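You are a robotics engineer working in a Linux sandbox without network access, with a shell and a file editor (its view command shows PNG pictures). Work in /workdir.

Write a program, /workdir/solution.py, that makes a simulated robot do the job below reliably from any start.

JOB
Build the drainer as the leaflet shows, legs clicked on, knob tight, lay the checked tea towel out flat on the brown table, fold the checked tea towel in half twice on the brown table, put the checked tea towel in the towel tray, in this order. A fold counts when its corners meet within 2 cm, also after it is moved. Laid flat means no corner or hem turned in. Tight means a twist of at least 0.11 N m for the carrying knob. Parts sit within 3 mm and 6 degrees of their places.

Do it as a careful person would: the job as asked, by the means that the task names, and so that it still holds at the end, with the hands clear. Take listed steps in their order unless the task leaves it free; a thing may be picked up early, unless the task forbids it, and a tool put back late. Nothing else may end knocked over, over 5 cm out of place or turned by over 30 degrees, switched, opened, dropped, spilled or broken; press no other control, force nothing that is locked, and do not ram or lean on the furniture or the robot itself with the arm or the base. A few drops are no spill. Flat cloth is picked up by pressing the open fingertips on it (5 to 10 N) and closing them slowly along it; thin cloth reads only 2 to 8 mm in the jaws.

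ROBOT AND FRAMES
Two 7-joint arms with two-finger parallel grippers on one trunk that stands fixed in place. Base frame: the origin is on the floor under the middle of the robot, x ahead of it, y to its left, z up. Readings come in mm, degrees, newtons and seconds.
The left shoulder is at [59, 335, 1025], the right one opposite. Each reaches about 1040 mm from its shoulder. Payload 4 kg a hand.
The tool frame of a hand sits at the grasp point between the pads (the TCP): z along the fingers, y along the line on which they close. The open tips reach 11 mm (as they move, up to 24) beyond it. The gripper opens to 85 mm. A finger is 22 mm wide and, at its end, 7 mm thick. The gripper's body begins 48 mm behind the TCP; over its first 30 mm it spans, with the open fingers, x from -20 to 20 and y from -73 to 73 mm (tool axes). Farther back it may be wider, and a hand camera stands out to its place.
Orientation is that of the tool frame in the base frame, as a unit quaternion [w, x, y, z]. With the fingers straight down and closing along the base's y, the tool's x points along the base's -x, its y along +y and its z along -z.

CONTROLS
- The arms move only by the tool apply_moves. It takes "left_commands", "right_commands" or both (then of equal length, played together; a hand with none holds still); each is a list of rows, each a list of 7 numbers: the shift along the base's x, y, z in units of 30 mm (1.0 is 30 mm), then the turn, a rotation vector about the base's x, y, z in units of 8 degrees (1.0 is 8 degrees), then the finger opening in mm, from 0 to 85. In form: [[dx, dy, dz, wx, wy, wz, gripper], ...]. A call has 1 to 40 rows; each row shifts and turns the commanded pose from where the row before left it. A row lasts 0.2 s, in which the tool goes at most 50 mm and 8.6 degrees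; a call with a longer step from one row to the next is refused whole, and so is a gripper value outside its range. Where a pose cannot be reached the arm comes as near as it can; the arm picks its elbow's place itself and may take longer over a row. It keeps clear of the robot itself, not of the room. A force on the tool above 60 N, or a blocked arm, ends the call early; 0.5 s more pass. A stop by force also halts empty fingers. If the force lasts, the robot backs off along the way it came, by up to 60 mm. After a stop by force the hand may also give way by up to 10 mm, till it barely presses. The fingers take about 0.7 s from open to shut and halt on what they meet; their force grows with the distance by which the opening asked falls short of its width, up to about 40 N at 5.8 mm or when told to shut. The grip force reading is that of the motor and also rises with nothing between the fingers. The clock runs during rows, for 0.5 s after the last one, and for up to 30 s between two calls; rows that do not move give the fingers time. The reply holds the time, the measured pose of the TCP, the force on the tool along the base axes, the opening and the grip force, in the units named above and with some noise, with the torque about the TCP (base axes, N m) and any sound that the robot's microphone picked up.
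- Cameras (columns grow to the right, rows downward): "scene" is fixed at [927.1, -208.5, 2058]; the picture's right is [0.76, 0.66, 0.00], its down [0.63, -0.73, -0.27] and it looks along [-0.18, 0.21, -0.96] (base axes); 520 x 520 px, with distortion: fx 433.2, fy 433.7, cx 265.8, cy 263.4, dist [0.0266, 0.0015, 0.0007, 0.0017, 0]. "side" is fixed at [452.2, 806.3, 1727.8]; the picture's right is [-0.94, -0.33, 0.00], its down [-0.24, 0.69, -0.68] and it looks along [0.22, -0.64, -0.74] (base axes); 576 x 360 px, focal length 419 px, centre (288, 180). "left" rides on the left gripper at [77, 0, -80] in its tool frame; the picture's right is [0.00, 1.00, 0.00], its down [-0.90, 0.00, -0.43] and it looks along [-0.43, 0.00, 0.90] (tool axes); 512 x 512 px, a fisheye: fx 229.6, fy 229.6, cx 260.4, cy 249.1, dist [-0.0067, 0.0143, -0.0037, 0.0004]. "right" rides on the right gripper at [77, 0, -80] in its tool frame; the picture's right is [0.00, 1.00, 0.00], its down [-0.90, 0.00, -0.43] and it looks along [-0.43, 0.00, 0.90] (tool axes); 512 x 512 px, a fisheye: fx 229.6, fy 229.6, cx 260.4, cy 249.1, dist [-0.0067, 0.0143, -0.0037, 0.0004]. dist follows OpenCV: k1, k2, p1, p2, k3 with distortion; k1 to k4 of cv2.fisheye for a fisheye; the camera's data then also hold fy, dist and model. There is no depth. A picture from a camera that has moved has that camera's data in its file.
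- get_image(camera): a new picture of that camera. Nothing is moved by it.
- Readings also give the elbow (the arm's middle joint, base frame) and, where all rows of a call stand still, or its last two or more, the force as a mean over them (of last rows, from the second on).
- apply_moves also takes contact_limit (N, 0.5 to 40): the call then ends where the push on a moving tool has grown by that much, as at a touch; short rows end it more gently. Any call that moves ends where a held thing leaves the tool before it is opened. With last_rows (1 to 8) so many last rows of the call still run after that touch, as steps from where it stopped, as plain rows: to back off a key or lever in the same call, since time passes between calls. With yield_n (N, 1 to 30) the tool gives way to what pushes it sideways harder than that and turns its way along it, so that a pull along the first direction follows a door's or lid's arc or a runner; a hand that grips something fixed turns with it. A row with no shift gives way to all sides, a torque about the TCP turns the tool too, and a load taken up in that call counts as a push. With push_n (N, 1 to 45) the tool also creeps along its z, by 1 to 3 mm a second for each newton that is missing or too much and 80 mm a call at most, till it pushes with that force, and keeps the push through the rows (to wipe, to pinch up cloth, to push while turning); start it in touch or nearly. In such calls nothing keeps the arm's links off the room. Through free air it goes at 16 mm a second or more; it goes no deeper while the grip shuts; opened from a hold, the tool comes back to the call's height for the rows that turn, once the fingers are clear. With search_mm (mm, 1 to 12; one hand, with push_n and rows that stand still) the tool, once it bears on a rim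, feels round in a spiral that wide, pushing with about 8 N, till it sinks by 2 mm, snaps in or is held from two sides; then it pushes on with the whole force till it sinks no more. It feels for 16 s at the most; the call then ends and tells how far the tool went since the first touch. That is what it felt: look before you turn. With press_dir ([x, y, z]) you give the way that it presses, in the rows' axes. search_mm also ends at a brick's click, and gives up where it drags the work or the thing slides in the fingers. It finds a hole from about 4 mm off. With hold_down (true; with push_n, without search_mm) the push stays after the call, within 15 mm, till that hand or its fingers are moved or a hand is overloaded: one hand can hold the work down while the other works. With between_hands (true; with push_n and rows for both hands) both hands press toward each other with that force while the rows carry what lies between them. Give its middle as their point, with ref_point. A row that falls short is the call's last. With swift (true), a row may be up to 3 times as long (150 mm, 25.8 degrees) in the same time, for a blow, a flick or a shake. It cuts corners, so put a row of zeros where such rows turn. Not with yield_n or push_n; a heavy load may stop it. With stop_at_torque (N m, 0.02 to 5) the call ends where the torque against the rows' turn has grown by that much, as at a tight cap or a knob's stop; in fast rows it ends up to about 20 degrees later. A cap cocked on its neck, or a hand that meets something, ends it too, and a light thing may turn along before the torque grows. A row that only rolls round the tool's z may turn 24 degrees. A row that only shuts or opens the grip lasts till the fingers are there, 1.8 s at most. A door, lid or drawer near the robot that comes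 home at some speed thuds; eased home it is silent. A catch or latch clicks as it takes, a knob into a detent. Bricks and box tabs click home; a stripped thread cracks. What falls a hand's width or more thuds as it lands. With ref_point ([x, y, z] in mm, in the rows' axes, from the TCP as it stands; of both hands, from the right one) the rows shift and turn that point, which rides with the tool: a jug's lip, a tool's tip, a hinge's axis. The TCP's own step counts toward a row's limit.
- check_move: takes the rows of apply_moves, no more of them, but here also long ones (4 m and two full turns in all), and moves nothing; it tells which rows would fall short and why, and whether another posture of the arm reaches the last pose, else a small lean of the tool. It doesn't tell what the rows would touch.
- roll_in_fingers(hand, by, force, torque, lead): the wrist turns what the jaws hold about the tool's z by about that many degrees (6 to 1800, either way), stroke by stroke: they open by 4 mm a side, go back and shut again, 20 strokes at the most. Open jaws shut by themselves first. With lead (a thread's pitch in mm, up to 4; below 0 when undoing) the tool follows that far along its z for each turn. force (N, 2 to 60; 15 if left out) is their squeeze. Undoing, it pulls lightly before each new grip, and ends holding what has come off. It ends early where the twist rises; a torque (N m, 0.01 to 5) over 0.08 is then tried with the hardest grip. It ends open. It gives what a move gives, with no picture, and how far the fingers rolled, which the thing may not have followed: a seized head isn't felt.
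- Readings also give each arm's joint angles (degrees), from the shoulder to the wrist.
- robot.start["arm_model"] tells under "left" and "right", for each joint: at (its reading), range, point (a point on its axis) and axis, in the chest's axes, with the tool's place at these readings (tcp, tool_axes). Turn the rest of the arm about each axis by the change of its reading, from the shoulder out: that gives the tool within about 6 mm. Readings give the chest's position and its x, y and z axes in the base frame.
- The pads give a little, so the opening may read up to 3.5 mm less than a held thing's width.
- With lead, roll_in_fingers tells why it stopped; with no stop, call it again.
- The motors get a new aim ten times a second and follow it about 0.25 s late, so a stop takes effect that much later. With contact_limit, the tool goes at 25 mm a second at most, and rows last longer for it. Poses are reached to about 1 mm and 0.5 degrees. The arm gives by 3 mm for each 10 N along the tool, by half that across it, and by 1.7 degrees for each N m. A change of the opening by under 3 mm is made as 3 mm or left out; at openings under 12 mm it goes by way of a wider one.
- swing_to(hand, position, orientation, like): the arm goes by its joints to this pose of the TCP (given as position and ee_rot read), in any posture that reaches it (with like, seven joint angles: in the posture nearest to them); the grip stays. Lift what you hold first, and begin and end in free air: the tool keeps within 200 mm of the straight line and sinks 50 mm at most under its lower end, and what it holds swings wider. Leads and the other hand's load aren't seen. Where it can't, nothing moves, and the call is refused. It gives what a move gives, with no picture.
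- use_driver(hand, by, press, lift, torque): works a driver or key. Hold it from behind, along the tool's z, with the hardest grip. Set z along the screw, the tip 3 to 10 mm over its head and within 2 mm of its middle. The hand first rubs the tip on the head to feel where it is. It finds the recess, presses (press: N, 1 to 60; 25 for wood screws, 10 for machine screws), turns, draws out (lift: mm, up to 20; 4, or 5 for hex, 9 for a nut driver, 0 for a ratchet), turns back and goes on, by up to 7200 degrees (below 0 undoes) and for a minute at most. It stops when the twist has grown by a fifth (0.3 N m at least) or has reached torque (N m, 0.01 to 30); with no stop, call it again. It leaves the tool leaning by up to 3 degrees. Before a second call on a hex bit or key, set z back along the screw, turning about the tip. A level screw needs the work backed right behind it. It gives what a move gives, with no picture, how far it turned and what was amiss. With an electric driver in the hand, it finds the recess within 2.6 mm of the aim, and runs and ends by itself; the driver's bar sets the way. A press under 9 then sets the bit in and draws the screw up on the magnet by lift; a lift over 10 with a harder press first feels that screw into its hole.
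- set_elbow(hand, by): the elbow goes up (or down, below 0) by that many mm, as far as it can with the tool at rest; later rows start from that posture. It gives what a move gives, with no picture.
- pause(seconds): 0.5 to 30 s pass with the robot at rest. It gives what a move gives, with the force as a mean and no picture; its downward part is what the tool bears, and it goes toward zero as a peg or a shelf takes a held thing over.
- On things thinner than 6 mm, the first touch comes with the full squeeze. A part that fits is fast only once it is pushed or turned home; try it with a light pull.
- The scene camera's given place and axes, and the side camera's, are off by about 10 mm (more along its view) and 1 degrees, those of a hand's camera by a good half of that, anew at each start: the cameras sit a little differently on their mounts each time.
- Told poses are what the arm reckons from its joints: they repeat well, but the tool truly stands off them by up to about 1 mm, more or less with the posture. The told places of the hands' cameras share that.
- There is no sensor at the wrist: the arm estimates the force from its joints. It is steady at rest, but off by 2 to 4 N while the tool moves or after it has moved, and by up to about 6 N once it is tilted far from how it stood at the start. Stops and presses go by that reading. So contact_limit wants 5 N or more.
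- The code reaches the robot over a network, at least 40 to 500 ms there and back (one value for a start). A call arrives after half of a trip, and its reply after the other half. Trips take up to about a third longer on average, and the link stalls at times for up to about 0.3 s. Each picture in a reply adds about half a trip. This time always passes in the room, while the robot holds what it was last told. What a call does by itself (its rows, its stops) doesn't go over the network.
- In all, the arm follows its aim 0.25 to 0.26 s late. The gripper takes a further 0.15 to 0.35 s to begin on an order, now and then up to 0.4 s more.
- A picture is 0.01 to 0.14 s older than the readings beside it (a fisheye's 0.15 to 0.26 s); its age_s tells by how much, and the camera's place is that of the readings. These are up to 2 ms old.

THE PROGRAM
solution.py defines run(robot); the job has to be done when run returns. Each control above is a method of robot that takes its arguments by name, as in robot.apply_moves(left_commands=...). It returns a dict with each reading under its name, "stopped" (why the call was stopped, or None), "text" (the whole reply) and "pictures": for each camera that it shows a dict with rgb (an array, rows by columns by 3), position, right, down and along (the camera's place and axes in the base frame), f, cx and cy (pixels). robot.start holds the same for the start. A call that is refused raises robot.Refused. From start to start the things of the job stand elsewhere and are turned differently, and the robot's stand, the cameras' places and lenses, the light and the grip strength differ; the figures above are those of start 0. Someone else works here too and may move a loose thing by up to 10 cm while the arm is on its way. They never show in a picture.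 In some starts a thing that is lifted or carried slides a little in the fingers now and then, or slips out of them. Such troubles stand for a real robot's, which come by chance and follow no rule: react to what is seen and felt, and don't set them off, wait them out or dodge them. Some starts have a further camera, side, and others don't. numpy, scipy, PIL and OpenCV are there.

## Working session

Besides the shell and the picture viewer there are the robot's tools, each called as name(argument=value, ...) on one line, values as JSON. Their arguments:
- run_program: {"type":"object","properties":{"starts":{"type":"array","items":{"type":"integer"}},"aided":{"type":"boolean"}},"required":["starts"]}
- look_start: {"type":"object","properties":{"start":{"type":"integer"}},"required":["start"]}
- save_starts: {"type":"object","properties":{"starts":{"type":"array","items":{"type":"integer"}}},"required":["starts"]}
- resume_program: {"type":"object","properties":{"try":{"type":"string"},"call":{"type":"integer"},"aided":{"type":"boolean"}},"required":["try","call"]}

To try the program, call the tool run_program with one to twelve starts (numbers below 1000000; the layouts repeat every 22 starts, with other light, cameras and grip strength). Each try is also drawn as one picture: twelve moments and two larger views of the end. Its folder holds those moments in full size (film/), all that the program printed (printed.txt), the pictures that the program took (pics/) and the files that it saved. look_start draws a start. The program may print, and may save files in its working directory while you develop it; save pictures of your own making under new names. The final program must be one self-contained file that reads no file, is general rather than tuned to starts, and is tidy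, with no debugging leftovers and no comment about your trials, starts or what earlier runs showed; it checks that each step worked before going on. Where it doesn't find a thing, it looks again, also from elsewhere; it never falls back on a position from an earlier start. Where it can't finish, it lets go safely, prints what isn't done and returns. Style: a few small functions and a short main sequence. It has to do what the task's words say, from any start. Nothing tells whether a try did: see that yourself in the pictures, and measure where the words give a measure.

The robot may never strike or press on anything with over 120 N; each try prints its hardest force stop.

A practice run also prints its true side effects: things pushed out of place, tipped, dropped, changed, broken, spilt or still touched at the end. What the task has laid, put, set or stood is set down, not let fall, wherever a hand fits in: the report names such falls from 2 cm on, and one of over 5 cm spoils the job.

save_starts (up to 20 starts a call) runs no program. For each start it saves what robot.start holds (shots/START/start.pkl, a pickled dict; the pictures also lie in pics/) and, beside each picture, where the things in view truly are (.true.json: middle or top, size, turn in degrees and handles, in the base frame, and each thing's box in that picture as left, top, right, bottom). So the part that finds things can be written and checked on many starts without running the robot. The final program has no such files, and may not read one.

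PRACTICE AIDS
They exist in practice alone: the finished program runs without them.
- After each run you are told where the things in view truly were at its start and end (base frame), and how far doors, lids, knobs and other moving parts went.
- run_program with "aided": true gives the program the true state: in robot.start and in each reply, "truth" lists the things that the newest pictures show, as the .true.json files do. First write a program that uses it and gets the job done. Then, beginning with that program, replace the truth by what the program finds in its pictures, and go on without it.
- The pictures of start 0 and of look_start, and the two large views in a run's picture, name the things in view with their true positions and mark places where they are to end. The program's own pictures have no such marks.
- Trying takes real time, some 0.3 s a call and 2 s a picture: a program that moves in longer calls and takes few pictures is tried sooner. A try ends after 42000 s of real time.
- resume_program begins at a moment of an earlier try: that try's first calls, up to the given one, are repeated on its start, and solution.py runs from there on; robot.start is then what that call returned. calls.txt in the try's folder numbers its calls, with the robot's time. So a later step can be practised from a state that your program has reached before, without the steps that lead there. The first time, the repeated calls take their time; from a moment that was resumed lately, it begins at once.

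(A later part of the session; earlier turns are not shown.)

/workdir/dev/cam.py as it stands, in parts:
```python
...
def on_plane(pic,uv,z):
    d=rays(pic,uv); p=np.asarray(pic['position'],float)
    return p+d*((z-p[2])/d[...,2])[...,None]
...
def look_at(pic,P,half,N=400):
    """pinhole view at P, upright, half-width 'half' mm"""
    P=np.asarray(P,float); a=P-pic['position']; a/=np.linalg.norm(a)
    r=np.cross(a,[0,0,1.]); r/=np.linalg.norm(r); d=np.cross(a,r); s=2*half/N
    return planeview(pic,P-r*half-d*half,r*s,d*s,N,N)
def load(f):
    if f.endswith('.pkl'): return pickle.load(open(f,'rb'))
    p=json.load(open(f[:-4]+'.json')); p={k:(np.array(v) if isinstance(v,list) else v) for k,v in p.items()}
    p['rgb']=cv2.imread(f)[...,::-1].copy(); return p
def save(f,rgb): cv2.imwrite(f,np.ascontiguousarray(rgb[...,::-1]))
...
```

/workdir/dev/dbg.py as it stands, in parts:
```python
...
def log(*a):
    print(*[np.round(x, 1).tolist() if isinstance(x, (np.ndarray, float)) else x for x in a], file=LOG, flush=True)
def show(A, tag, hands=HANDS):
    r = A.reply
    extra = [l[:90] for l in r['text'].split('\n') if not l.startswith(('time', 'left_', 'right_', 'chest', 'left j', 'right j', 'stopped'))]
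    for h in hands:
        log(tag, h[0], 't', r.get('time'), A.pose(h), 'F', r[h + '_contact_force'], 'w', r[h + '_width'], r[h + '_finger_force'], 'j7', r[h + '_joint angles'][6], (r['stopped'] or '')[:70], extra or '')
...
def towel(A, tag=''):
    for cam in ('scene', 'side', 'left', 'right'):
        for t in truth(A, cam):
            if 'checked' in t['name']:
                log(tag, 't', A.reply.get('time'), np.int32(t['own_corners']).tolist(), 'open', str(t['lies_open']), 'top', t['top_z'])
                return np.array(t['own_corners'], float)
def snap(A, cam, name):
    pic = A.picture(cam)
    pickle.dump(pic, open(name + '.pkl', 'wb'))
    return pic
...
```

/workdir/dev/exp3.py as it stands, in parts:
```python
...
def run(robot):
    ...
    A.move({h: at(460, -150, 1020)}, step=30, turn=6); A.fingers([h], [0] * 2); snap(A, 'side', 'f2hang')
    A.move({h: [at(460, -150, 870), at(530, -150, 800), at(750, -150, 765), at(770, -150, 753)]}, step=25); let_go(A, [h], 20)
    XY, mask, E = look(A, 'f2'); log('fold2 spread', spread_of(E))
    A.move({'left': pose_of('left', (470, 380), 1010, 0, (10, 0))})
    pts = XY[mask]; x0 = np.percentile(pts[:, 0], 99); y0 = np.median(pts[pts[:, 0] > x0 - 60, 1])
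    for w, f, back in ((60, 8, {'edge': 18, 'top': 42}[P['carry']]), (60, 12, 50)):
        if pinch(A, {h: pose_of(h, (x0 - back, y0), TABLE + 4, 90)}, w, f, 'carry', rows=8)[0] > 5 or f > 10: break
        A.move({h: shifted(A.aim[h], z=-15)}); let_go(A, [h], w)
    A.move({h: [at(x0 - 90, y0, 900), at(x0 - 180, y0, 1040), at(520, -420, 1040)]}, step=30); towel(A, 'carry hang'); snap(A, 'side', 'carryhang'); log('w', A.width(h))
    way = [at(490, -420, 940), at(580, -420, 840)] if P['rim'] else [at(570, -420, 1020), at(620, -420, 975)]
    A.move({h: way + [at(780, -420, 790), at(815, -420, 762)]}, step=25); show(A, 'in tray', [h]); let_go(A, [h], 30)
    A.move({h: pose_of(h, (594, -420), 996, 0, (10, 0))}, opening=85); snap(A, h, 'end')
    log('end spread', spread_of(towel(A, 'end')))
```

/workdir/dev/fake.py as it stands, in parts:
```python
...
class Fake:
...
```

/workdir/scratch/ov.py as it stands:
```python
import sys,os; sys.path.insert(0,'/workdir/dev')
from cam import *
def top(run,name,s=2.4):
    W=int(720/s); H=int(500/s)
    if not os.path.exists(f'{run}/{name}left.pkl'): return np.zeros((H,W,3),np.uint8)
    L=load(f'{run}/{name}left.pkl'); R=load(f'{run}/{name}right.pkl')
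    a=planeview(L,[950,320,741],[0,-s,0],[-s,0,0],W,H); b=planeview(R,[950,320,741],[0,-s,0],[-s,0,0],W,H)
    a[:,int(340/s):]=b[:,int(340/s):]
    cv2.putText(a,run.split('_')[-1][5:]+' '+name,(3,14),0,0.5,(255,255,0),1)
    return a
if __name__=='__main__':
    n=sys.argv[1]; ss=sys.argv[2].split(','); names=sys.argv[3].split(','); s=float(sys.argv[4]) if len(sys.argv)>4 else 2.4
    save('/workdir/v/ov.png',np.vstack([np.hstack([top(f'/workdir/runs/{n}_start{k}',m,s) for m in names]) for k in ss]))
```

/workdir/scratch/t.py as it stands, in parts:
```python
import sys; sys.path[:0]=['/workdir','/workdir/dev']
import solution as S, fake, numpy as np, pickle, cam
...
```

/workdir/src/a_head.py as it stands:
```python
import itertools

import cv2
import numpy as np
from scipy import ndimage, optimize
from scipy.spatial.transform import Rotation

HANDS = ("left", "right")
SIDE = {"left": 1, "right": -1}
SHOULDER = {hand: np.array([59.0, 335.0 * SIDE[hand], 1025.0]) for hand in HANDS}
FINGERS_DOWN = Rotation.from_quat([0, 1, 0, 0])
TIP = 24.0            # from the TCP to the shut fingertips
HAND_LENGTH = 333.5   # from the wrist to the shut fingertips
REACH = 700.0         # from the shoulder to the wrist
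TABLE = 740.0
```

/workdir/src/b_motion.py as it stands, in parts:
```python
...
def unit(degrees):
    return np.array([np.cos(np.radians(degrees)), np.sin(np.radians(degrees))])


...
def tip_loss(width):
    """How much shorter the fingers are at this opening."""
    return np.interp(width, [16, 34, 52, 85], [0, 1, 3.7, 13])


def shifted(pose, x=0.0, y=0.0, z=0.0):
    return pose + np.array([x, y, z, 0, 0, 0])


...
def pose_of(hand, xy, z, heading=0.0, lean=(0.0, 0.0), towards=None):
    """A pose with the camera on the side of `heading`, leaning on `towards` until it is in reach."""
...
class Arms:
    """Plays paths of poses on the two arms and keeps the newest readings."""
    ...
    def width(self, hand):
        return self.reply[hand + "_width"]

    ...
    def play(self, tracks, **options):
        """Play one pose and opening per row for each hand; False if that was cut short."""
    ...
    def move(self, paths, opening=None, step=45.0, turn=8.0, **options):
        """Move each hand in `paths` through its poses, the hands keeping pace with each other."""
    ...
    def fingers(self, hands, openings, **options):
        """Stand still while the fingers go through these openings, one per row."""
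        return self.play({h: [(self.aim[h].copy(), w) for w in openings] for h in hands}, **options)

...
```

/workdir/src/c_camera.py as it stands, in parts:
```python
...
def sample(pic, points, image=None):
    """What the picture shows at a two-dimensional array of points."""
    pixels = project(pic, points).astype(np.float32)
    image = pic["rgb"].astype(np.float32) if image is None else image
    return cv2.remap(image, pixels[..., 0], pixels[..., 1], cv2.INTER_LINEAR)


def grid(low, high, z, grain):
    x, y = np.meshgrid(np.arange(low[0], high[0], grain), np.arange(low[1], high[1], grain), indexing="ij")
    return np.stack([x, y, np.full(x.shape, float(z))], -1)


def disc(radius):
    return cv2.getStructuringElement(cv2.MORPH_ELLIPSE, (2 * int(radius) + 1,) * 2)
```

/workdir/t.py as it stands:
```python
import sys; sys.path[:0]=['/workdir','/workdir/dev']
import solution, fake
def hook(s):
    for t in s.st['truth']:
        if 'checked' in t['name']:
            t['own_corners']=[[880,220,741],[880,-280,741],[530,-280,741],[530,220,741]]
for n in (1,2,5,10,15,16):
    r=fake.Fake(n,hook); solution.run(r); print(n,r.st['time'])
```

View /workdir/v/ov.png

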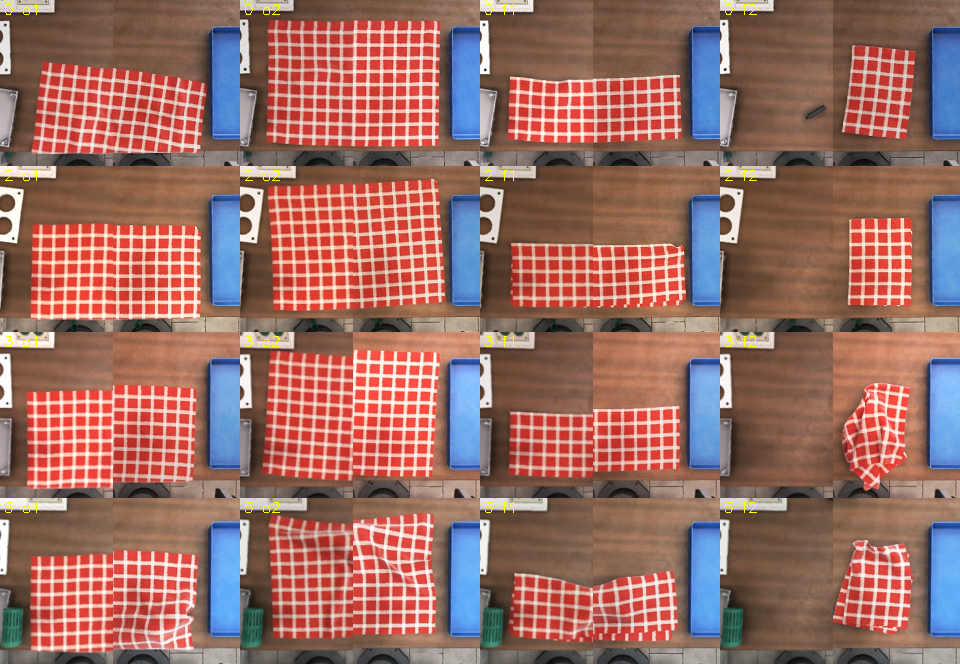

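```bash
cd /workdir; python3 scratch/ov.py 011 13,15,16,19 o1,o2,f1,f2 3; cat dev/mont.py | head -30; cat dev/cam.py
```

```text
import sys,cv2,numpy as np
# usage: mont.py out cols scale files...
out,cols,sc=sys.argv[1],int(sys.argv[2]),float(sys.argv[3]); fs=sys.argv[4:]
ims=[]
for f in fs:
    im=cv2.imread(f); im=cv2.resize(im,None,fx=sc,fy=sc,interpolation=cv2.INTER_CUBIC if sc>1 else cv2.INTER_AREA)
    cv2.putText(im,'/'.join(f.split('/')[-2:])[:-4][-34:],(3,14),0,0.45,(0,255,255),1); ims.append(im)
H=max(i.shape[0] for i in ims); W=max(i.shape[1] for i in ims)
ims=[cv2.copyMakeBorder(i,0,H-i.shape[0],0,W-i.shape[1],0) for i in ims]
while len(ims)%cols: ims.append(np.zeros((H,W,3),np.uint8))
cv2.imwrite(out,np.vstack([np.hstack(ims[i:i+cols]) for i in range(0,len(ims),cols)]))
import numpy as np, cv2, pickle, json
def project(pic,P):
    P=np.asarray(P,float); d=P-np.asarray(pic['position'],float)
    x=d@np.asarray(pic['right']); y=d@np.asarray(pic['down']); z=d@np.asarray(pic['along'])
    k=pic.get('dist'); fy=pic.get('fy',pic['f'])
    if pic.get('model')=='fisheye':
        r=np.hypot(x,y)+1e-9; t=np.arctan2(r,z); t2=t*t
        s=t*(1+t2*(k[0]+t2*(k[1]+t2*(k[2]+t2*k[3]))))/r
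        u,v=x*s,y*s
    else:
        u,v=x/z,y/z
        if k is not None:
            r2=u*u+v*v; g=1+r2*(k[0]+r2*(k[1]+r2*k[4]))
            u,v=u*g+2*k[2]*u*v+k[3]*(r2+2*u*u), v*g+k[2]*(r2+2*v*v)+2*k[3]*u*v
    return np.stack([pic['f']*u+pic['cx'],fy*v+pic['cy']],-1)
def rays(pic,uv):
    uv=np.asarray(uv,float); u=(uv[...,0]-pic['cx'])/pic['f']; v=(uv[...,1]-pic['cy'])/pic.get('fy',pic['f']); k=pic.get('dist')
    if pic.get('model')=='fisheye':
        rd=np.hypot(u,v)+1e-9; t=rd.copy()
        for _ in range(8):
            t2=t*t; t=rd/(1+t2*(k[0]+t2*(k[1]+t2*(k[2]+t2*k[3]))))
        x,y,z=np.sin(t)*u/rd,np.sin(t)*v/rd,np.cos(t)
    else:
        x,y=u.copy(),v.copy()
        if k is not None:
            for _ in range(8):
                r2=x*x+y*y; g=1+r2*(k[0]+r2*(k[1]+r2*k[4]))
                x,y=(u-2*k[2]*x*y-k[3]*(r2+2*x*x))/g,(v-k[2]*(r2+2*y*y)-2*k[3]*x*y)/g
        z=np.ones_like(x)
    d=x[...,None]*np.asarray(pic['right'])+y[...,None]*np.asarray(pic['down'])+z[...,None]*np.asarray(pic['along'])
    return d/np.linalg.norm(d,axis=-1,keepdims=True)
def on_plane(pic,uv,z):
    d=rays(pic,uv); p=np.asarray(pic['position'],float)
    return p+d*((z-p[2])/d[...,2])[...,None]
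def planeview(pic,o,ax,ay,W,H):
    g=np.asarray(o,float)+np.arange(W)[None,:,None]*np.asarray(ax,float)+np.arange(H)[:,None,None]*np.asarray(ay,float)
    m=project(pic,g).astype(np.float32)
    return cv2.remap(pic['rgb'],m[...,0],m[...,1],cv2.INTER_CUBIC)
def look_at(pic,P,half,N=400):
    """pinhole view at P, upright, half-width 'half' mm"""
    P=np.asarray(P,float); a=P-pic['position']; a/=np.linalg.norm(a)
    r=np.cross(a,[0,0,1.]); r/=np.linalg.norm(r); d=np.cross(a,r); s=2*half/N
    return planeview(pic,P-r*half-d*half,r*s,d*s,N,N)
def load(f):
    if f.endswith('.pkl'): return pickle.load(open(f,'rb'))
    p=json.load(open(f[:-4]+'.json')); p={k:(np.array(v) if isinstance(v,list) else v) for k,v in p.items()}
    p['rgb']=cv2.imread(f)[...,::-1].copy(); return p
def save(f,rgb): cv2.imwrite(f,np.ascontiguousarray(rgb[...,::-1]))
def triang(obs):
    A=np.zeros((3,3));b=np.zeros(3)
    for pic,uv in obs:
        d=rays(pic,uv);M=np.eye(3)-np.outer(d,d);A+=M;b+=M@pic['position']
    return np.linalg.solve(A,b)
```

View /workdir/v/ov.png

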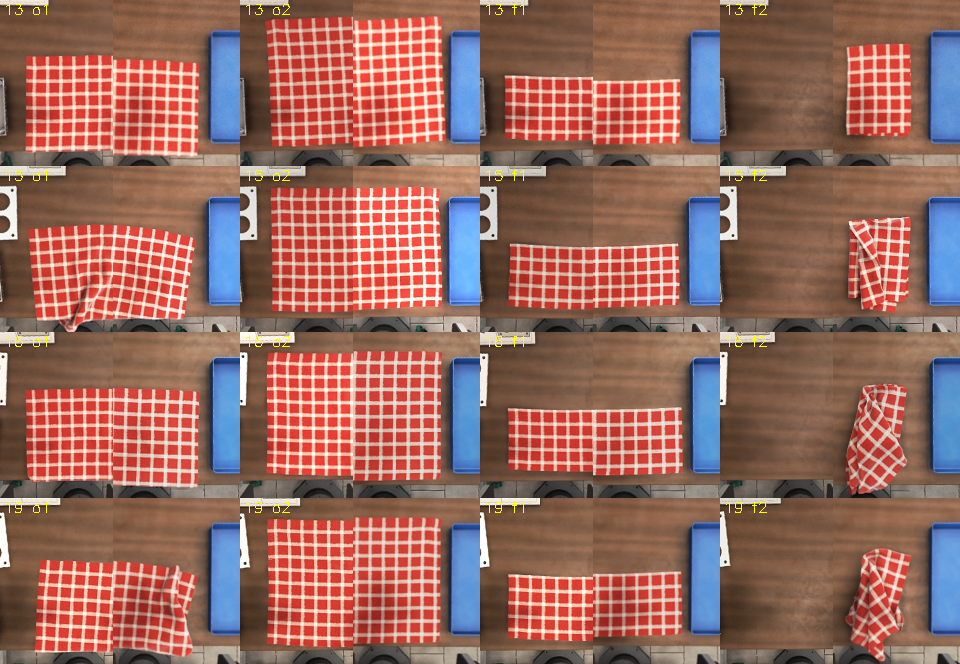

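```bash
cd /workdir; cat > scratch/h.py <<'E'
import sys,os; sys.path.insert(0,'/workdir/dev')
from cam import *
rows=[]
for name,P in (('f2hang',(480,-150,880)),('carryhang',(520,-420,900))):
    ims=[]
    for s in (0,2,13,15,3,16,19):
        p=load(f'/workdir/runs/011_start{s}/{name}.pkl'); im=look_at(p,P,230,220); cv2.putText(im,str(s),(3,14),0,.5,(255,255,0)); ims.append(im)
    rows.append(np.hstack(ims))
save('/workdir/v/h.png',np.vstack(rows))
E
python3 scratch/h.py; tail -45 runs/011_start13/calls.txt | cut -c1-150
```

```text
64 176.6 s apply_moves
65 176.7 s get_image
66 177.0 s get_image
67 177.3 s get_image
68 180.2 s apply_moves
69 183.8 s apply_moves
70 189.4 s apply_moves
71 190.5 s apply_moves
72 191.5 s apply_moves
73 193.6 s apply_moves
74 194.8 s apply_moves
75 196.7 s apply_moves
76 206.3 s apply_moves
77 207.6 s apply_moves
78 210.2 s apply_moves
79 210.4 s get_image
80 214.3 s apply_moves
81 215.3 s apply_moves
82 215.5 s get_image
83 220.2 s apply_moves
84 221.5 s apply_moves
85 222.8 s apply_moves
86 226.7 s apply_moves
87 226.9 s get_image
88 227.1 s get_image
89 227.4 s get_image
90 230.3 s apply_moves
91 234.9 s apply_moves
92 239.2 s apply_moves
93 240.4 s apply_moves
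94 241.2 s apply_moves
95 242.9 s apply_moves
96 244.2 s apply_moves
97 246.0 s apply_moves
98 248.3 s apply_moves
99 249.9 s apply_moves
100 254.7 s apply_moves
101 254.9 s get_image
102 255.1 s get_image
103 259.6 s apply_moves
104 260.9 s apply_moves
105 262.2 s apply_moves
106 265.4 s apply_moves
107 265.6 s get_image
108 265.8 s get_image
```

View /workdir/v/h.png

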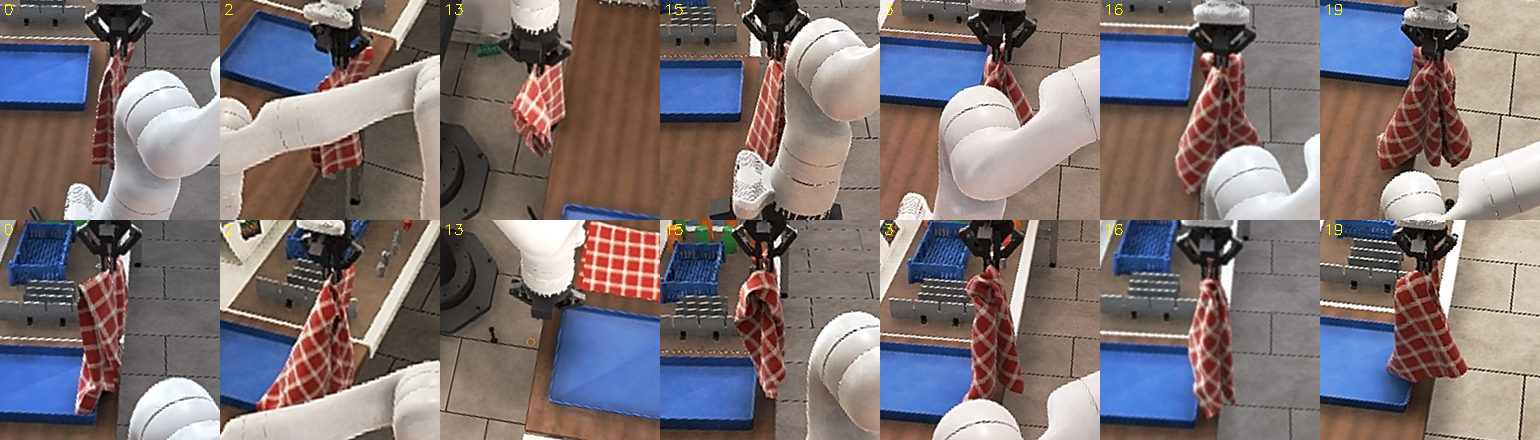

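```bash
cd /workdir
sed -n 48,72p runs/011_start0/calls.txt; grep -E '^(f1|o2|fold1)' runs/011_start0/log.txt; cat dev/fake.py; cat scratch/t.py; python3 - <<'E'
import pickle,json
s=pickle.load(open('/workdir/shots/0/start.pkl','rb'))
print(s['arm_model']['right'])
t=json.load(open([__import__('glob').glob('/workdir/shots/0/pics/*scene*.true.json')][0][0]))
for x in t['things']:
    if 'checked' in x['name'] or 'table' in x['name'] or 'towel tray' in x['name']: print(x)
E
```

```text
48 127.4 s get_image
49 133.0 s apply_moves
50 133.9 s apply_moves
51 135.7 s apply_moves
52 137.8 s apply_moves
53 140.9 s apply_moves
54 140.9 s get_image
55 141.0 s get_image
56 141.2 s get_image
57 146.2 s apply_moves
58 151.7 s apply_moves
59 152.7 s apply_moves
60 156.2 s apply_moves
61 156.3 s get_image
62 161.0 s apply_moves
63 162.2 s apply_moves
64 163.5 s apply_moves
65 166.7 s apply_moves
66 166.7 s get_image
67 166.8 s get_image
68 167.0 s get_image
69 169.0 s apply_moves
70 172.3 s apply_moves
71 182.8 s apply_moves
72 183.8 s apply_moves
o2 t 140.9 [[891, 234, 741], [883, -277, 741], [514, -271, 741], [524, 242, 741]] open 0.98 top 757.0
fold1 t 152.7 w 36 f 8 [('l', [707, 224], [88, 0, 0], 2.4), ('r', [698, -260], [-91, 0, 0], 2.4)] 
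f1 hang t 156.2 [[446, 235, 790], [448, -275, 787], [444, -278, 788], [444, 236, 792]] open 0.11 top 976.0
f1 t 166.7 [[538, 239, 741], [539, -278, 741], [535, -279, 743], [534, 237, 742]] open 0.5 top 759.0
fold1 err [[-4.0, -2.0, 1.0], [-4.0, -1.0, 2.0]]
"""kinematic stand-in robot to catch syntax/limit errors before a real run"""
import pickle, json, numpy as np, copy
from scipy.spatial.transform import Rotation as Rot
class Fake:
    class Refused(Exception): pass
    def __init__(s,n,hook=None):
        s.start=pickle.load(open(f'/workdir/shots/{n}/start.pkl','rb')); s.start['truth']=json.load(open(f'/workdir/shots/{n}/pics/000_scene.true.json'))['things']
        s.st={k:v for k,v in s.start.items() if k!='pictures'}; s.st['pictures']={}; s.hook=hook; s.worst=0
    def apply_moves(s,**k):
        st=s.st=copy.deepcopy(s.st); n=0
        for h,sg in(('left',1),('right',-1)):
            rows=k.get(h+'_commands')
            if not rows: continue
            assert len(rows)<=40; n=len(rows)
            p=np.array(st[h+'_position']); q=st[h+'_ee_rot']; R=Rot.from_quat([*q[1:],q[0]]); m=3 if k.get('swift') else 1
            for r in rows:
                r=np.array(r); w=r[3:6]*8
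                pure=np.linalg.norm(r[:3])<1e-6 and np.linalg.norm(np.cross(w,R.apply([0,0,1])))<0.3
                assert np.linalg.norm(r[:3])*30<=50*m and np.linalg.norm(w)<=max(8.6*m,24*pure) and 0<=r[6]<=85,(h,r)
                p=p+r[:3]*30; R=Rot.from_rotvec(w,degrees=True)*R
                st[h+'_joint angles'][6]+=sg*(w@R.apply([0,0,1]))
                d=np.linalg.norm(p-R.apply([0,0,309.5])-[59,335*sg,1025])
                if d>725: print('  far',h,p.round(),round(d),'t',round(st['time'],1))
            q=R.as_quat(); st[h+'_position']=list(p); st[h+'_ee_rot']=[q[3],*q[:3]]; st[h+'_width']=max(rows[-1][6],2)
        st['time']+=n*.2+.8; return st
    def get_image(s,camera):
        if s.hook: s.hook(s)
        return dict(pictures={camera:s.start['pictures'][camera]},truth=s.st['truth'],stopped=None,text='')
import sys; sys.path[:0]=['/workdir','/workdir/dev']
import solution as S, fake, numpy as np, pickle, cam
def hook(s):
    for t in s.st['truth']:
        if 'checked' in t['name']:
            t['own_corners']=[[868,230,741],[868,-270,741],[518,-270,741],[518,230,741]]
    s.st['truth']=[t for t in s.st['truth'] if 'checked' in t['name']]
    for h in S.HANDS: s.start['pictures'][h]=cam.load('/workdir/runs/009_start10/o%d_%s.pkl'%(0 if s.st['time']<60 else 2,h))
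for n in (0,3,14,15):
    r=fake.Fake(n,hook); S.run(r); print(n,r.st['time'])
{'at': [-7.38, 18.38, -44.55, 83.71, 12.95, 83.12, 142.81], 'range': [[-175.0, 175.0], [-126.0, 126.0], [-175.0, 175.0], [2.0, 145.0], [-175.0, 175.0], [-117.0, 117.0], [-175.0, 175.0]], 'point': [[60.0, -330.0, -128.4], [59.3, -335.3, 0.0], [124.3, -350.2, 199.7], [186.4, -353.6, 400.7], [347.5, -223.3, 377.3], [431.2, -159.6, 364.6], [431.3, -159.5, 197.2]], 'axis': [[0.0, 0.0, 1.0], [0.1284, 0.9917, 0.0], [-0.3127, 0.0405, -0.949], [-0.5688, 0.7922, 0.2212], [-0.7904, -0.6009, 0.1193], [-0.6053, 0.796, -0.0013], [-0.0013, 0.0007, 1.0]], 'slides': [False, False, False, False, False, False, False], 'tcp': [431.5, -159.6, 55.1], 'tool_axes': [[-1.0, -0.0011, -0.0013], [-0.0011, 1.0, -0.0007], [0.0013, -0.0007, -1.0]]}
{'name': 'checked tea towel', 'centre': [820.0, -42.0, 759.0], 'corners': [[782.0, 147.0, 746.0], [770.0, -156.0, 769.0], [840.0, -179.0, 753.0], [877.0, 93.0, 745.0]], 'top_z': 797.0, 'own_corners': [[788.0, -34.0, 741.0], [814.0, -189.0, 741.0], [760.0, 1.0, 767.0], [782.0, 147.0, 746.0]], 'lies_open': 0.17, 'box': [237, 271, 318, 364]}
{'name': 'brown table', 'top': [810.0, -10.0, 740.0], 'size': [1190.0, 620.0], 'yaw': -90.0}
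{'name': 'towel tray', 'top': [695.0, -420.0, 744.0], 'size': [234.0, 304.0], 'yaw': -90.0}
```

View /workdir/start0/pics/000_scene.png

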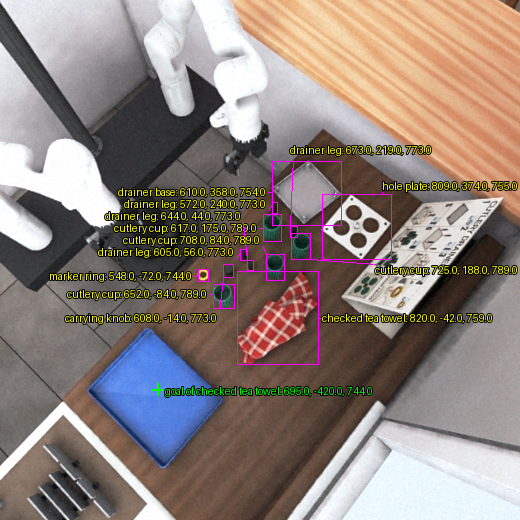

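```bash
cd /workdir; python3 - <<'E'
import json,glob,pickle,sys
sys.path.insert(0,'dev')
from cam import *
S=set()
for n in range(22):
    t=json.load(open(f'shots/{n}/pics/000_scene.true.json'))['things']
    s=pickle.load(open(f'shots/{n}/start.pkl','rb'))
    S.add(str([(x['top'],x['size'],x['yaw']) for x in t if x['name'] in('brown table','towel tray')])+str(np.round(s['chest position'])))
print(S)
p=load('start0/pics/000_scene.png'); print(on_plane(p,[(215,110),(190,68),(130,160),(40,235)],740).round())
E
cat > dev/cloth0.py <<'E'

def redness(pic, G):
    im = ndimage.gaussian_filter(sample(pic, G), (.7, .7, 0)) + 4
    a, b = np.log(im[..., 0] / im[..., 1]), np.log(im[..., 1] / im[..., 2])
    d = a - 1.5 * b
    wood = (a > .15) & (b > .15) & (a < .75) & (np.abs(d + .2) < .4)
    return np.where((a + b > .25) & (im[..., 0] > 45), d - np.median(d[wood]), 0)
def on_cloth(h, xy, heading, lean=0, z=0):
    p = pose_of(h, xy, TABLE + z, heading, unit(heading) * lean, heading)
    return shifted(p, z=11 * np.sin(np.radians(np.linalg.norm(p[4:]))))
def pinch(A, P, w, f=8, tag='', rows=6):
    P = {h: shifted(p, z=3 - tip_loss(w)) for h, p in P.items()}
    A.move({h: [shifted(A.aim[h], z=max(0, 815 - A.aim[h][2])), shifted(p, z=70), shifted(p, z=20), shifted(p, z=6), p] for h, p in P.items()}, opening=w)
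    A.fingers(list(P), [w] * 3 + list(np.linspace(w, 0, rows + 1)[1:]) + [0], **(dict(push_n=f, press_dir=[0, 0, -1]) if f else {}))
    A.move({h: shifted(A.aim[h], z=20) for h in P}, step=10)
    log(tag, 't', A.reply['time'], 'w', w, 'f', f, [(h[0], np.int32(p[:2]).tolist(), np.int32(p[3:]).tolist(), A.width(h)) for h, p in P.items()], (A.reply['stopped'] or '')[:60])
    return [A.width(h) for h in P]
def let_go(A, hands, w):
    A.fingers(hands, [w])
    A.move({h: [shifted(A.aim[h], z=15), shifted(A.aim[h], z=70)] for h in hands}, step=30)
def slide(A, spots, dx, top, f=6, w=85):
    P = {h: pose_of(h, xy, top + 2 - tip_loss(w)) for h, xy in spots.items()}
    A.move({h: [shifted(p, z=70), shifted(p, z=15), p] for h, p in P.items()}, opening=w)
    A.play({h: [(shifted(A.aim[h], x=dx * s), w) for s in (0, 0, .1, .25, .4, .55, .7, .85, 1, 1)] for h in P}, push_n=f, press_dir=[0, 0, -1])
    show(A, 'slid', list(P))
    A.move({h: [shifted(A.aim[h], z=15), shifted(A.aim[h], z=90)] for h in P}, step=30)
def by_faces(A, h, y, top, lean=75, heading=None, edge=500):
    heading = -90 * SIDE[h] if heading is None else heading
    s, c = np.sin(np.radians(lean)), np.cos(np.radians(lean))
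    def at(w, back=0, z=0): return pose_of(h, (edge - 4 + tip_loss(w) * s + w / 2 * c - back, y), (TABLE + top) / 2 + z, heading, (lean, 0))
    A.move({h: [at(85, 30, 120), at(85, 75, 0), at(85, 40, -5), at(85, 0, -5)]}, opening=85); show(A, 'faces at', [h]); snap(A, h, 'faces')
    log(A.reply[h + '_joint angles'], A.reply[h + '_elbow'])
    A.play({h: [(at(w), w) for w in (70, 55, 40, 25, 10, 0, 0)]}); show(A, 'faces shut', [h])
def spread_of(E): return None if E is None else np.array([np.linalg.norm(E[i] - E[j]) for i in range(4) for j in range(i)])
E
cat > dev/exp4.py <<'E'
def run(robot):
    A = Arms(robot); C = towel(A, 'start'); y = C[:, 1].mean(); x0 = C[:, 0].mean()
    slide(A, {h: (x0 + 52, y + SIDE[h] * 130) for h in HANDS}, 473 - x0, 744); C = towel(A, 'slid'); y = C[:, 1].mean()
    A.move({'left': pose_of('left', (600, 260), 900, -90, (0, -30))})
    by_faces(A, 'right', y, 744); snap(A, 'left', 'a0')
    A.move({'right': shifted(A.aim['right'], z=50)}, step=25); towel(A, 'up 50'); snap(A, 'left', 'a1'); snap(A, 'scene', 's1')
    A.move({'right': shifted(A.aim['right'], z=50)}, step=25); towel(A, 'up 100'); snap(A, 'left', 'a2'); snap(A, 'scene', 's2')
    A.move({'right': A.aim['right'] + [0, 0, 200, 0, 25, 0]}, step=25); show(A, 'up', ['right']); towel(A, 'up 300'); snap(A, 'left', 'a3'); snap(A, 'side', 's3')
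E
cat src/a_head.py src/b_motion.py src/c_camera.py dev/dbg.py dev/cloth0.py dev/exp4.py > solution.py
cd scratch; cat > t.py <<'E'
import sys; sys.path[:0]=['/workdir','/workdir/dev']
import solution as S, fake, numpy as np, pickle, cam
def hook(s):
    for t in s.st['truth']:
        if 'checked' in t['name']:
            t['own_corners']=[[538, 239, 741], [539, -278, 741], [535, -279, 743], [534, 237, 742]]
r=fake.Fake(0,hook); S.run(r); print(r.st['time'])
E
python3 t.py
```

```text
25.4
Traceback (most recent call last):
  File "<stdin>", line 8, in <module>
KeyError: 'top'
```

```bash
cd /workdir; python3 - <<'E'
import json,glob,pickle,sys
sys.path.insert(0,'dev')
from cam import *
S=set()
for n in range(22):
    t=json.load(open(f'shots/{n}/pics/000_scene.true.json'))['things']
    s=pickle.load(open(f'shots/{n}/start.pkl','rb'))
    S.add(str([(x.get('top',x.get('centre')),x['size'],x['yaw']) for x in t if x['name'] in('brown table','towel tray')])+str(np.round(s['chest position'])))
for s in S: print(s)
p=load('start0/pics/000_scene.png'); print(on_plane(p,[(215,110),(190,68),(130,160),(40,235)],740).round())
E
```

```text
[([810.0, -10.0, 740.0], [1190.0, 620.0], -90.0), ([695.0, -420.0, 744.0], [234.0, 304.0], -90.0), ([695.0, -420.0, 755.0], [240.0, 310.0, 30.0], -90.0)][  -0.   -0. 1025.]
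[([810.0, -10.0, 740.0], [1190.0, 620.0], -90.0), ([695.0, -420.0, 744.0], [234.0, 304.0], -90.0), ([695.0, -420.0, 755.0], [240.0, 310.0, 30.0], -90.0)][  -0.    0. 1025.]
[([810.0, -10.0, 740.0], [1190.0, 620.0], -90.0), ([695.0, -420.0, 744.0], [234.0, 304.0], -90.0)][  -0.   -0. 1025.]
[([810.0, -10.0, 740.0], [1190.0, 620.0], -90.0), ([695.0, -420.0, 744.0], [234.0, 304.0], -90.0), ([695.0, -420.0, 755.0], [240.0, 310.0, 30.0], -90.0)][   0.    0. 1025.]
[([810.0, -10.0, 740.0], [1190.0, 620.0], -90.0), ([695.0, -420.0, 744.0], [234.0, 304.0], -90.0), ([695.0, -420.0, 755.0], [240.0, 310.0, 30.0], -90.0)][   0.   -0. 1025.]
[([810.0, -10.0, 740.0], [1190.0, 620.0], -90.0), ([695.0, -420.0, 744.0], [234.0, 304.0], -90.0)][   0.    0. 1025.]
[([810.0, -10.0, 740.0], [1190.0, 620.0], -90.0), ([695.0, -420.0, 744.0], [234.0, 304.0], -90.0), ([695.0, -420.0, 755.0], [240.0, 310.0, 30.0], -90.0)][   0.    0. 1024.]
[([810.0, -10.0, 740.0], [1190.0, 620.0], -90.0), ([695.0, -420.0, 744.0], [234.0, 304.0], -90.0)][  -0.    0. 1025.]
[[ 181.  380.  740.]
 [  -5.  449.  740.]
 [  96.   48.  740.]
 [  72. -328.  740.]]
```

resume_program(try="011_start0", call=68, aided=true)

```text
start 0: the program ran to its end; ended at 191 s after 22 calls; force stops 0; side effects: cd leg on the floor; cd cup on the floor; cd leg on the floor; cd cup on the floor; cd leg on the floor; cd cup on the floor; picture: runs/012_start0/film.png
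truly, at the start (base frame, mm): drainer base middle [610.0, 358.0, 754.0], turned -99.0 degrees; hole plate middle [809.0, 374.0, 755.0], turned -88.0 degrees; cutlery cup middle [725.0, 188.0, 789.0], turned -90.0 degrees; cutlery cup middle [617.0, 175.0, 789.0], turned -103.0 degrees; cutlery cup middle [708.0, 84.0, 789.0], turned -92.0 degrees; cutlery cup middle [652.0, -84.0, 789.0], turned -70.0 degrees; marker ring middle [548.0, -72.0, 744.0], turned -97.0 degrees; drainer leg middle [673.0, 219.0, 773.0], turned -83.0 degrees; drainer leg middle [605.0, 56.0, 773.0], turned -85.0 degrees; drainer leg middle [572.0, 240.0, 773.0], turned -87.0 degrees; drainer leg middle [644.0, 44.0, 773.0], turned -126.0 degrees; carrying knob middle [608.0, -14.0, 773.0], turned -75.0 degrees; checked tea towel middle [820.0, -42.0, 759.0], its own corners [[788.0, -34.0, 741.0], [814.0, -189.0, 741.0], [760.0, 1.0, 767.0], [782.0, 147.0, 746.0]], 17% lying open; brown table top [810.0, -10.0, 740.0], turned -90.0 degrees; towel tray top [695.0, -420.0, 744.0], turned -90.0 degrees
truly, at the end (base frame, mm): drainer base middle [610.0, 358.0, 754.0], turned -99.0 degrees; hole plate middle [809.0, 374.0, 755.0], turned -88.0 degrees; cutlery cup middle [204.0, 620.0, 26.0], turned -89.0 degrees; cutlery cup middle [428.0, 174.0, 49.0], turned -115.0 degrees; drainer leg middle [261.0, 92.0, 8.0], turned -43.0 degrees; drainer leg middle [590.0, 38.0, 748.0], turned -146.0 degrees; carrying knob middle [470.0, -301.0, 13.0], turned -162.0 degrees; checked tea towel middle [502.0, -18.0, 914.0], its own corners [[479.0, -11.0, 810.0], [479.0, -23.0, 814.0], [473.0, -26.0, 812.0], [469.0, -14.0, 823.0]], 10% lying open; brown table top [810.0, -10.0, 740.0], turned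 -90.0 degrees; towel tray top [695.0, -420.0, 744.0], turned -90.0 degrees; leaflet middle [1016.0, 369.0, 873.0], turned -91.0 degrees
```

```bash
cd /workdir; cat runs/012_start0/log.txt | cut -c1-220; cat > scratch/m.py <<'E'
import sys,os; sys.path.insert(0,'/workdir/dev')
from cam import *
# usage: m.py run N name:x,y,z,half ...
run=sys.argv[1]; N=int(sys.argv[2]); ims=[]; P=None
for a in sys.argv[3:]:
    name,*r=a.split(':')
    if r: P=None if r[0]=='' else list(map(float,r[0].split(',')))
    f=f'/workdir/runs/{run}/{name}.pkl'
    if not os.path.exists(f): continue
    p=load(f); im=look_at(p,P[:3],P[3],N) if P else cv2.resize(p['rgb'],(N,N),interpolation=cv2.INTER_AREA)
    im=np.ascontiguousarray(im); cv2.putText(im,name,(3,14),0,.5,(255,255,0)); ims.append(im)
c=min(len(ims),max(1,1500//N))
while len(ims)%c: ims.append(np.zeros_like(ims[0]))
save('/workdir/v/m.png',np.vstack([np.hstack(ims[i:i+c]) for i in range(0,len(ims),c)]))
E
python3 scratch/m.py 012_start0 330 faces:500,-20,740,120 a0:560,-20,750,200 a1 a2 s1:560,-20,760,300 s2 a3:520,-20,920,220 s3
```

```text
start t 167.0 [[538, 239, 741], [539, -278, 741], [535, -279, 743], [534, 237, 742]] open 0.5 top 759.0
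slid l t 172.0 [526.8, 109.7, 728.7, 180.0, 0.5, 0.0] F [2.3, 0.5, 4.6] w 85.2 0.2 j7 7.9  
slid r t 172.0 [527.4, -150.3, 728.7, -179.9, 0.3, 0.0] F [2.6, 0.3, 7.4] w 85.6 0.2 j7 15.0  
slid t 174.1 [[480, 238, 729], [480, -277, 731], [477, -279, 731], [474, 236, 732]] open 0.48 top 759.0
faces at r t 183.5 [519.6, -19.9, 736.7, -90.1, 75.0, 0.2] F [1.9, 1.2, 0.9] w 85.2 0.1 j7 64.8  
[88.0, 79.9, 27.1, 118.0, -67.5, -53.2, 64.8] [81.2, 84.0, 1096.0]
faces shut r t 186.1 [495.2, -19.9, 742.4, -89.9, 74.6, -0.0] F [2.8, 0.4, 1.3] w 12.4 36.9 j7 65.7  
up 50 t 187.3 [[480, 211, 696], [469, -259, 717], [463, -260, 718], [461, 209, 704]] open 0.44 top 802.0
up 100 t 188.5 [[497, 144, 669], [453, -214, 697], [443, -218, 702], [449, 139, 675]] open 0.36 top 853.0
up r t 191.0 [495.8, -19.8, 1042.2, -89.9, 99.6, 0.2] F [2.3, 0.7, 0.1] w 12.0 35.8 j7 84.3  
up 300 t 191.0 [[480, -11, 810], [475, -20, 814], [468, -23, 812], [468, -15, 822]] open 0.11 top 1048.0
```

View /workdir/v/m.png

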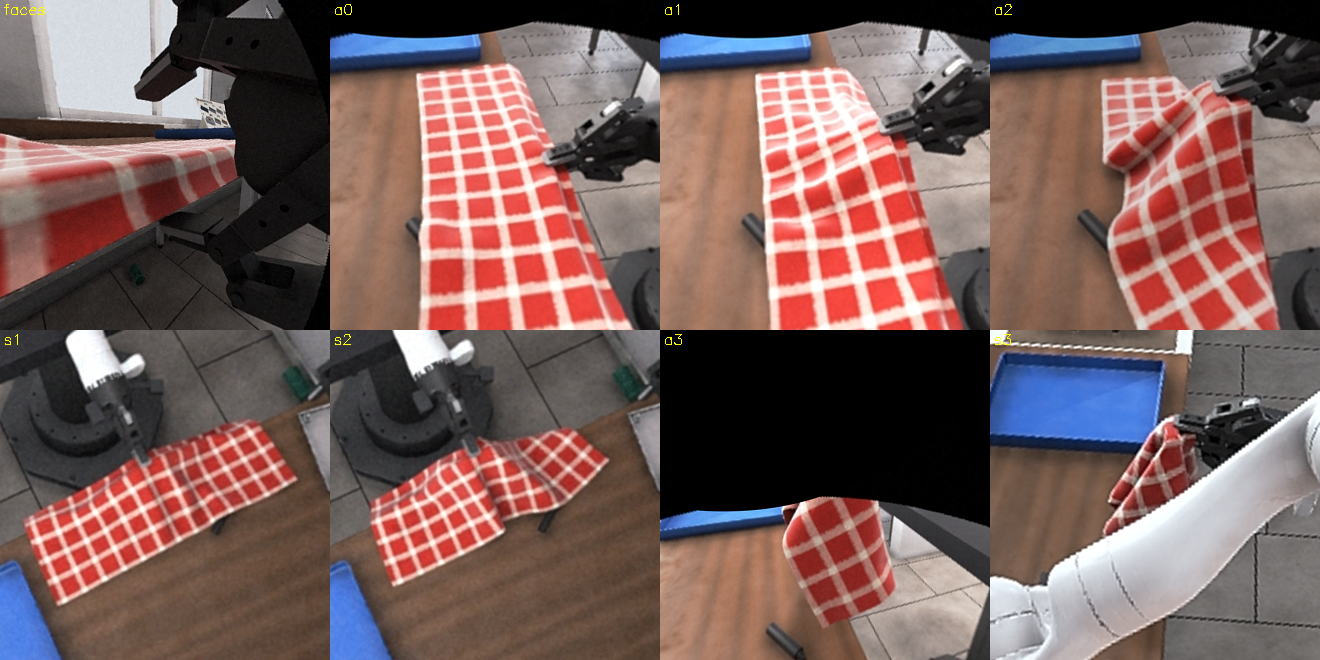

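```bash
cd /workdir; grep -E '^(left over|f1 )' runs/011_start19/log.txt | cut -c1-200; grep -n -B4 -A2 "14[34]\.. s get" runs/011_start19/calls.txt | head -20
cat >> dev/cloth0.py <<'E'
def towel_mask(pics, z):
    G = grid((440, -560), (1100, 560), z, 2)
    m = np.where(G[..., 1] > -20, redness(pics[0], G), redness(pics[1], G)) > .42
    m = cv2.morphologyEx(cv2.morphologyEx(m.astype(np.uint8), cv2.MORPH_OPEN, disc(1)), cv2.MORPH_CLOSE, disc(7))
    lab, n = ndimage.label(ndimage.binary_fill_holes(m))
    return G[..., :2], lab == 1 + np.argmax(ndimage.sum(m, lab, range(1, n + 1)))
def look(A, name, z=742):
    A.move({h: [shifted(A.aim[h], z=max(0, 840 - A.aim[h][2])), pose_of(h, (594, SIDE[h] * 150 - 20), 996, 0, (10, 0))] for h in HANDS}, opening=85)
    return (*towel_mask([snap(A, h, name + h) for h in HANDS], z), towel(A, name))
E
cat > dev/exp4.py <<'E'
def fold_two(A, y, far, hem):
    L = on_cloth('left', (far - 14, y), 0)
    pinch(A, {'left': L}, 40, tag='A')
    by_faces(A, 'right', y, 744); snap(A, 'scene', 's0')
    span = A.aim['left'][0] - A.aim['right'][0] - 2; a0 = A.aim['left'].copy()
    def at(x, yb, z, turn, lean=75, beta=None):
        beta = turn * 78 / 90 if beta is None else beta
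        return {'right': pose_of('right', (x, yb), z, 90, unit(beta) * lean), 'left': pose_of('left', np.array([x, yb]) + unit(turn) * span, z + 5, turn)}
    def through(*way, **k): A.move({h: [p[h] for p in way] for h in HANDS}, **k); show(A, 'through')
    through(at(510, y, 800, 0), at(530, y, 1030, 0), step=30); towel(A, 'hang'); snap(A, 'scene', 's1')
    through(at(510, y - 30, 1030, 30), at(480, y - 60, 1030, 60), at(460, -100, 1030, 90, 65), step=30); A.fingers(HANDS, [0] * 2); towel(A, 'hang'); snap(A, 'scene', 's2')
    through(at(460, -100, 870, 90, 65), at(530, -100, 800, 90, 65), at(750, -100, 768, 90, 65), at(775, -100, 754, 90, 65), step=25); towel(A, 'laid'); snap(A, 'scene', 's3')
    A.play({'left': [(A.aim['left'].copy(), 16)], 'right': [(A.aim['right'].copy(), 24)]})
    back = shifted(A.aim['right'], y=-45, z=10)
    A.move({'left': [shifted(A.aim['left'], z=15), shifted(A.aim['left'], z=70)], 'right': [back, shifted(back, z=80)]}, step=25)
def carry(A, y):
    h = 'right'; by_faces(A, h, y, 748)
    def at(x, y, z, lean=75): return pose_of(h, (x, y), z, 90, (lean, 0))
    A.move({h: [at(520, y, 800), at(620, y, 1040), at(830, -420, 1040, 60)]}, step=30); A.fingers([h], [0] * 2); show(A, 'hang', [h]); towel(A, 'carry hang'); snap(A, 'scene', 's4')
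    A.move({h: [at(825, -420, 985, 58), at(780, -420, 920, 50), at(640, -420, 795, 30), at(590, -420, 760, 20)]}, step=25); show(A, 'in tray', [h]); towel(A, 'in tray'); snap(A, 'scene', 's5')
    let_go(A, [h], 26)
    A.move({h: pose_of(h, (594, -420), 996, 0, (10, 0))}, opening=85); snap(A, h, 'end'); log('end spread', spread_of(towel(A, 'end')))
def run(robot):
    A = Arms(robot); XY, mask, C = look(A, 'f1'); y = C[:, 1].mean(); col = XY[mask & (np.abs(XY[..., 1] - y) < 12)][:, 0]
    allx = XY[mask & (np.abs(XY[..., 1] - 230 - y) < 12) | mask & (np.abs(XY[..., 1] + 230 - y) < 12)][:, 0]; bias = C[:, 0].mean() - np.percentile(allx, 1); log('bias', bias)
    hem, far = np.percentile(col, [.5, 99.5]) + bias; log('hem', hem, far)
    slide(A, {h: (hem + 52, y + SIDE[h] * 130) for h in HANDS}, 474 - hem, 744); C = towel(A, 'slid')
    A.move({'right': pose_of('right', (470, -150), 900, 90, (50, 0))})
    fold_two(A, C[:, 1].mean(), far + 474 - hem, 474)
    XY, mask, C = look(A, 'f2', 746); log('fold2 spread', spread_of(C))
    A.move({'left': pose_of('left', (520, 380), 1010, 0, (10, 0))})
    pts = XY[mask]; y = np.median(pts[pts[:, 0] < 600, 1]); hem = C[:, 0].mean()
    slide(A, {'right': (hem + 52, y)}, 474 - hem, 748); log('slid spread', spread_of(towel(A, 'slid')))
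    carry(A, y)
E
cat src/a_head.py src/b_motion.py src/c_camera.py dev/dbg.py dev/cloth0.py dev/exp4.py > solution.py
cd scratch; cat > t.py <<'E'
import sys; sys.path[:0]=['/workdir','/workdir/dev']
import solution as S, fake, numpy as np, pickle, cam
def hook(s):
    for t in s.st['truth']:
        if 'checked' in t['name']:
            t['own_corners']=[[538, 239, 741], [539, -278, 741], [535, -279, 743], [534, 237, 742]]
    for h in S.HANDS: s.start['pictures'][h]=cam.load('/workdir/runs/011_start19/f1%s.pkl'%h)
r=fake.Fake(0,hook); S.run(r); print(r.st['time'])
E
python3 t.py; grep -E 'bias|hem' log.txt
```

```text
left over 39.8 []
f1 hang t 134.6 [[451, 234, 787], [453, -278, 788], [434, -280, 790], [449, 234, 788]] open 0.11 top 975.0
f1 t 144.6 [[540, 236, 741], [537, -281, 741], [535, -280, 744], [534, 235, 743]] open 0.51 top 753.0
55-55 138.8 s apply_moves
56-56 140.2 s apply_moves
57-57 141.4 s apply_moves
58-58 144.6 s apply_moves
59:59 144.6 s get_image
60:60 144.7 s get_image
61:61 144.9 s get_image
62-62 146.9 s apply_moves
63-63 150.3 s apply_moves
80.60000000000002
bias 2.5
hem 528.5 714.5
```

resume_program(try="011_start19", call=61, aided=true)

```text
start 19: the program ran to its end; ended at 228 s after 52 calls; force stops 0; side effects: cd leg on the floor; cd cup on the floor; cd leg on the floor; cd cup on the floor; cd leg on the floor; cd cup on the floor; picture: runs/013_start19/film.png
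truly, at the start (base frame, mm): drainer base middle [614.0, 406.0, 754.0], turned -84.0 degrees; hole plate middle [817.0, 376.0, 755.0], turned -84.0 degrees; cutlery cup middle [711.0, 206.0, 789.0], turned -69.0 degrees; cutlery cup middle [636.0, 123.0, 789.0], turned -75.0 degrees; cutlery cup middle [713.0, 98.0, 789.0], turned -90.0 degrees; cutlery cup middle [653.0, -121.0, 789.0], turned -111.0 degrees; marker ring middle [596.0, -49.0, 744.0], turned -72.0 degrees; drainer leg middle [593.0, 234.0, 773.0], turned -121.0 degrees; drainer leg middle [530.0, 199.0, 773.0], turned -105.0 degrees; drainer leg middle [565.0, 168.0, 773.0], turned -104.0 degrees; drainer leg middle [681.0, -3.0, 773.0], turned -67.0 degrees; carrying knob middle [599.0, 10.0, 773.0], turned -84.0 degrees; checked tea towel middle [820.0, -42.0, 759.0], its own corners [[788.0, -34.0, 741.0], [814.0, -189.0, 741.0], [760.0, 1.0, 767.0], [782.0, 147.0, 746.0]], 17% lying open; brown table top [810.0, -10.0, 740.0], turned -90.0 degrees; towel tray top [695.0, -420.0, 744.0], turned -90.0 degrees; towel tray middle [695.0, -420.0, 755.0], turned -90.0 degrees
truly, at the end (base frame, mm): drainer base middle [614.0, 406.0, 754.0], turned -84.0 degrees; hole plate middle [817.0, 376.0, 755.0], turned -84.0 degrees; cutlery cup middle [50.0, 542.0, 26.0], turned -177.0 degrees; cutlery cup middle [539.0, 229.0, 26.0], turned -46.0 degrees; cutlery cup middle [267.0, 597.0, 26.0], turned 176.0 degrees; cutlery cup middle [343.0, 74.0, 26.0], turned -132.0 degrees; drainer leg middle [466.0, 71.0, 8.0], turned 161.0 degrees; drainer leg middle [404.0, 126.0, 8.0], turned -24.0 degrees; drainer leg middle [465.0, 241.0, 8.0], turned -26.0 degrees; drainer leg middle [513.0, 16.0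, 8.0], turned 137.0 degrees; checked tea towel middle [683.0, -408.0, 753.0], its own corners [[542.0, -432.0, 774.0], [569.0, -427.0, 745.0], [575.0, -444.0, 746.0], [544.0, -444.0, 765.0]], 23% lying open; brown table top [810.0, -10.0, 740.0], turned -90.0 degrees; towel tray top [695.0, -420.0, 744.0], turned -90.0 degrees; towel tray middle [695.0, -420.0, 755.0], turned -90.0 degrees; long divider middle [695.0, -706.0, 756.0], turned 0.0 degrees; short divider middle [695.0, -742.0, 756.0], turned 0.0 degrees
```

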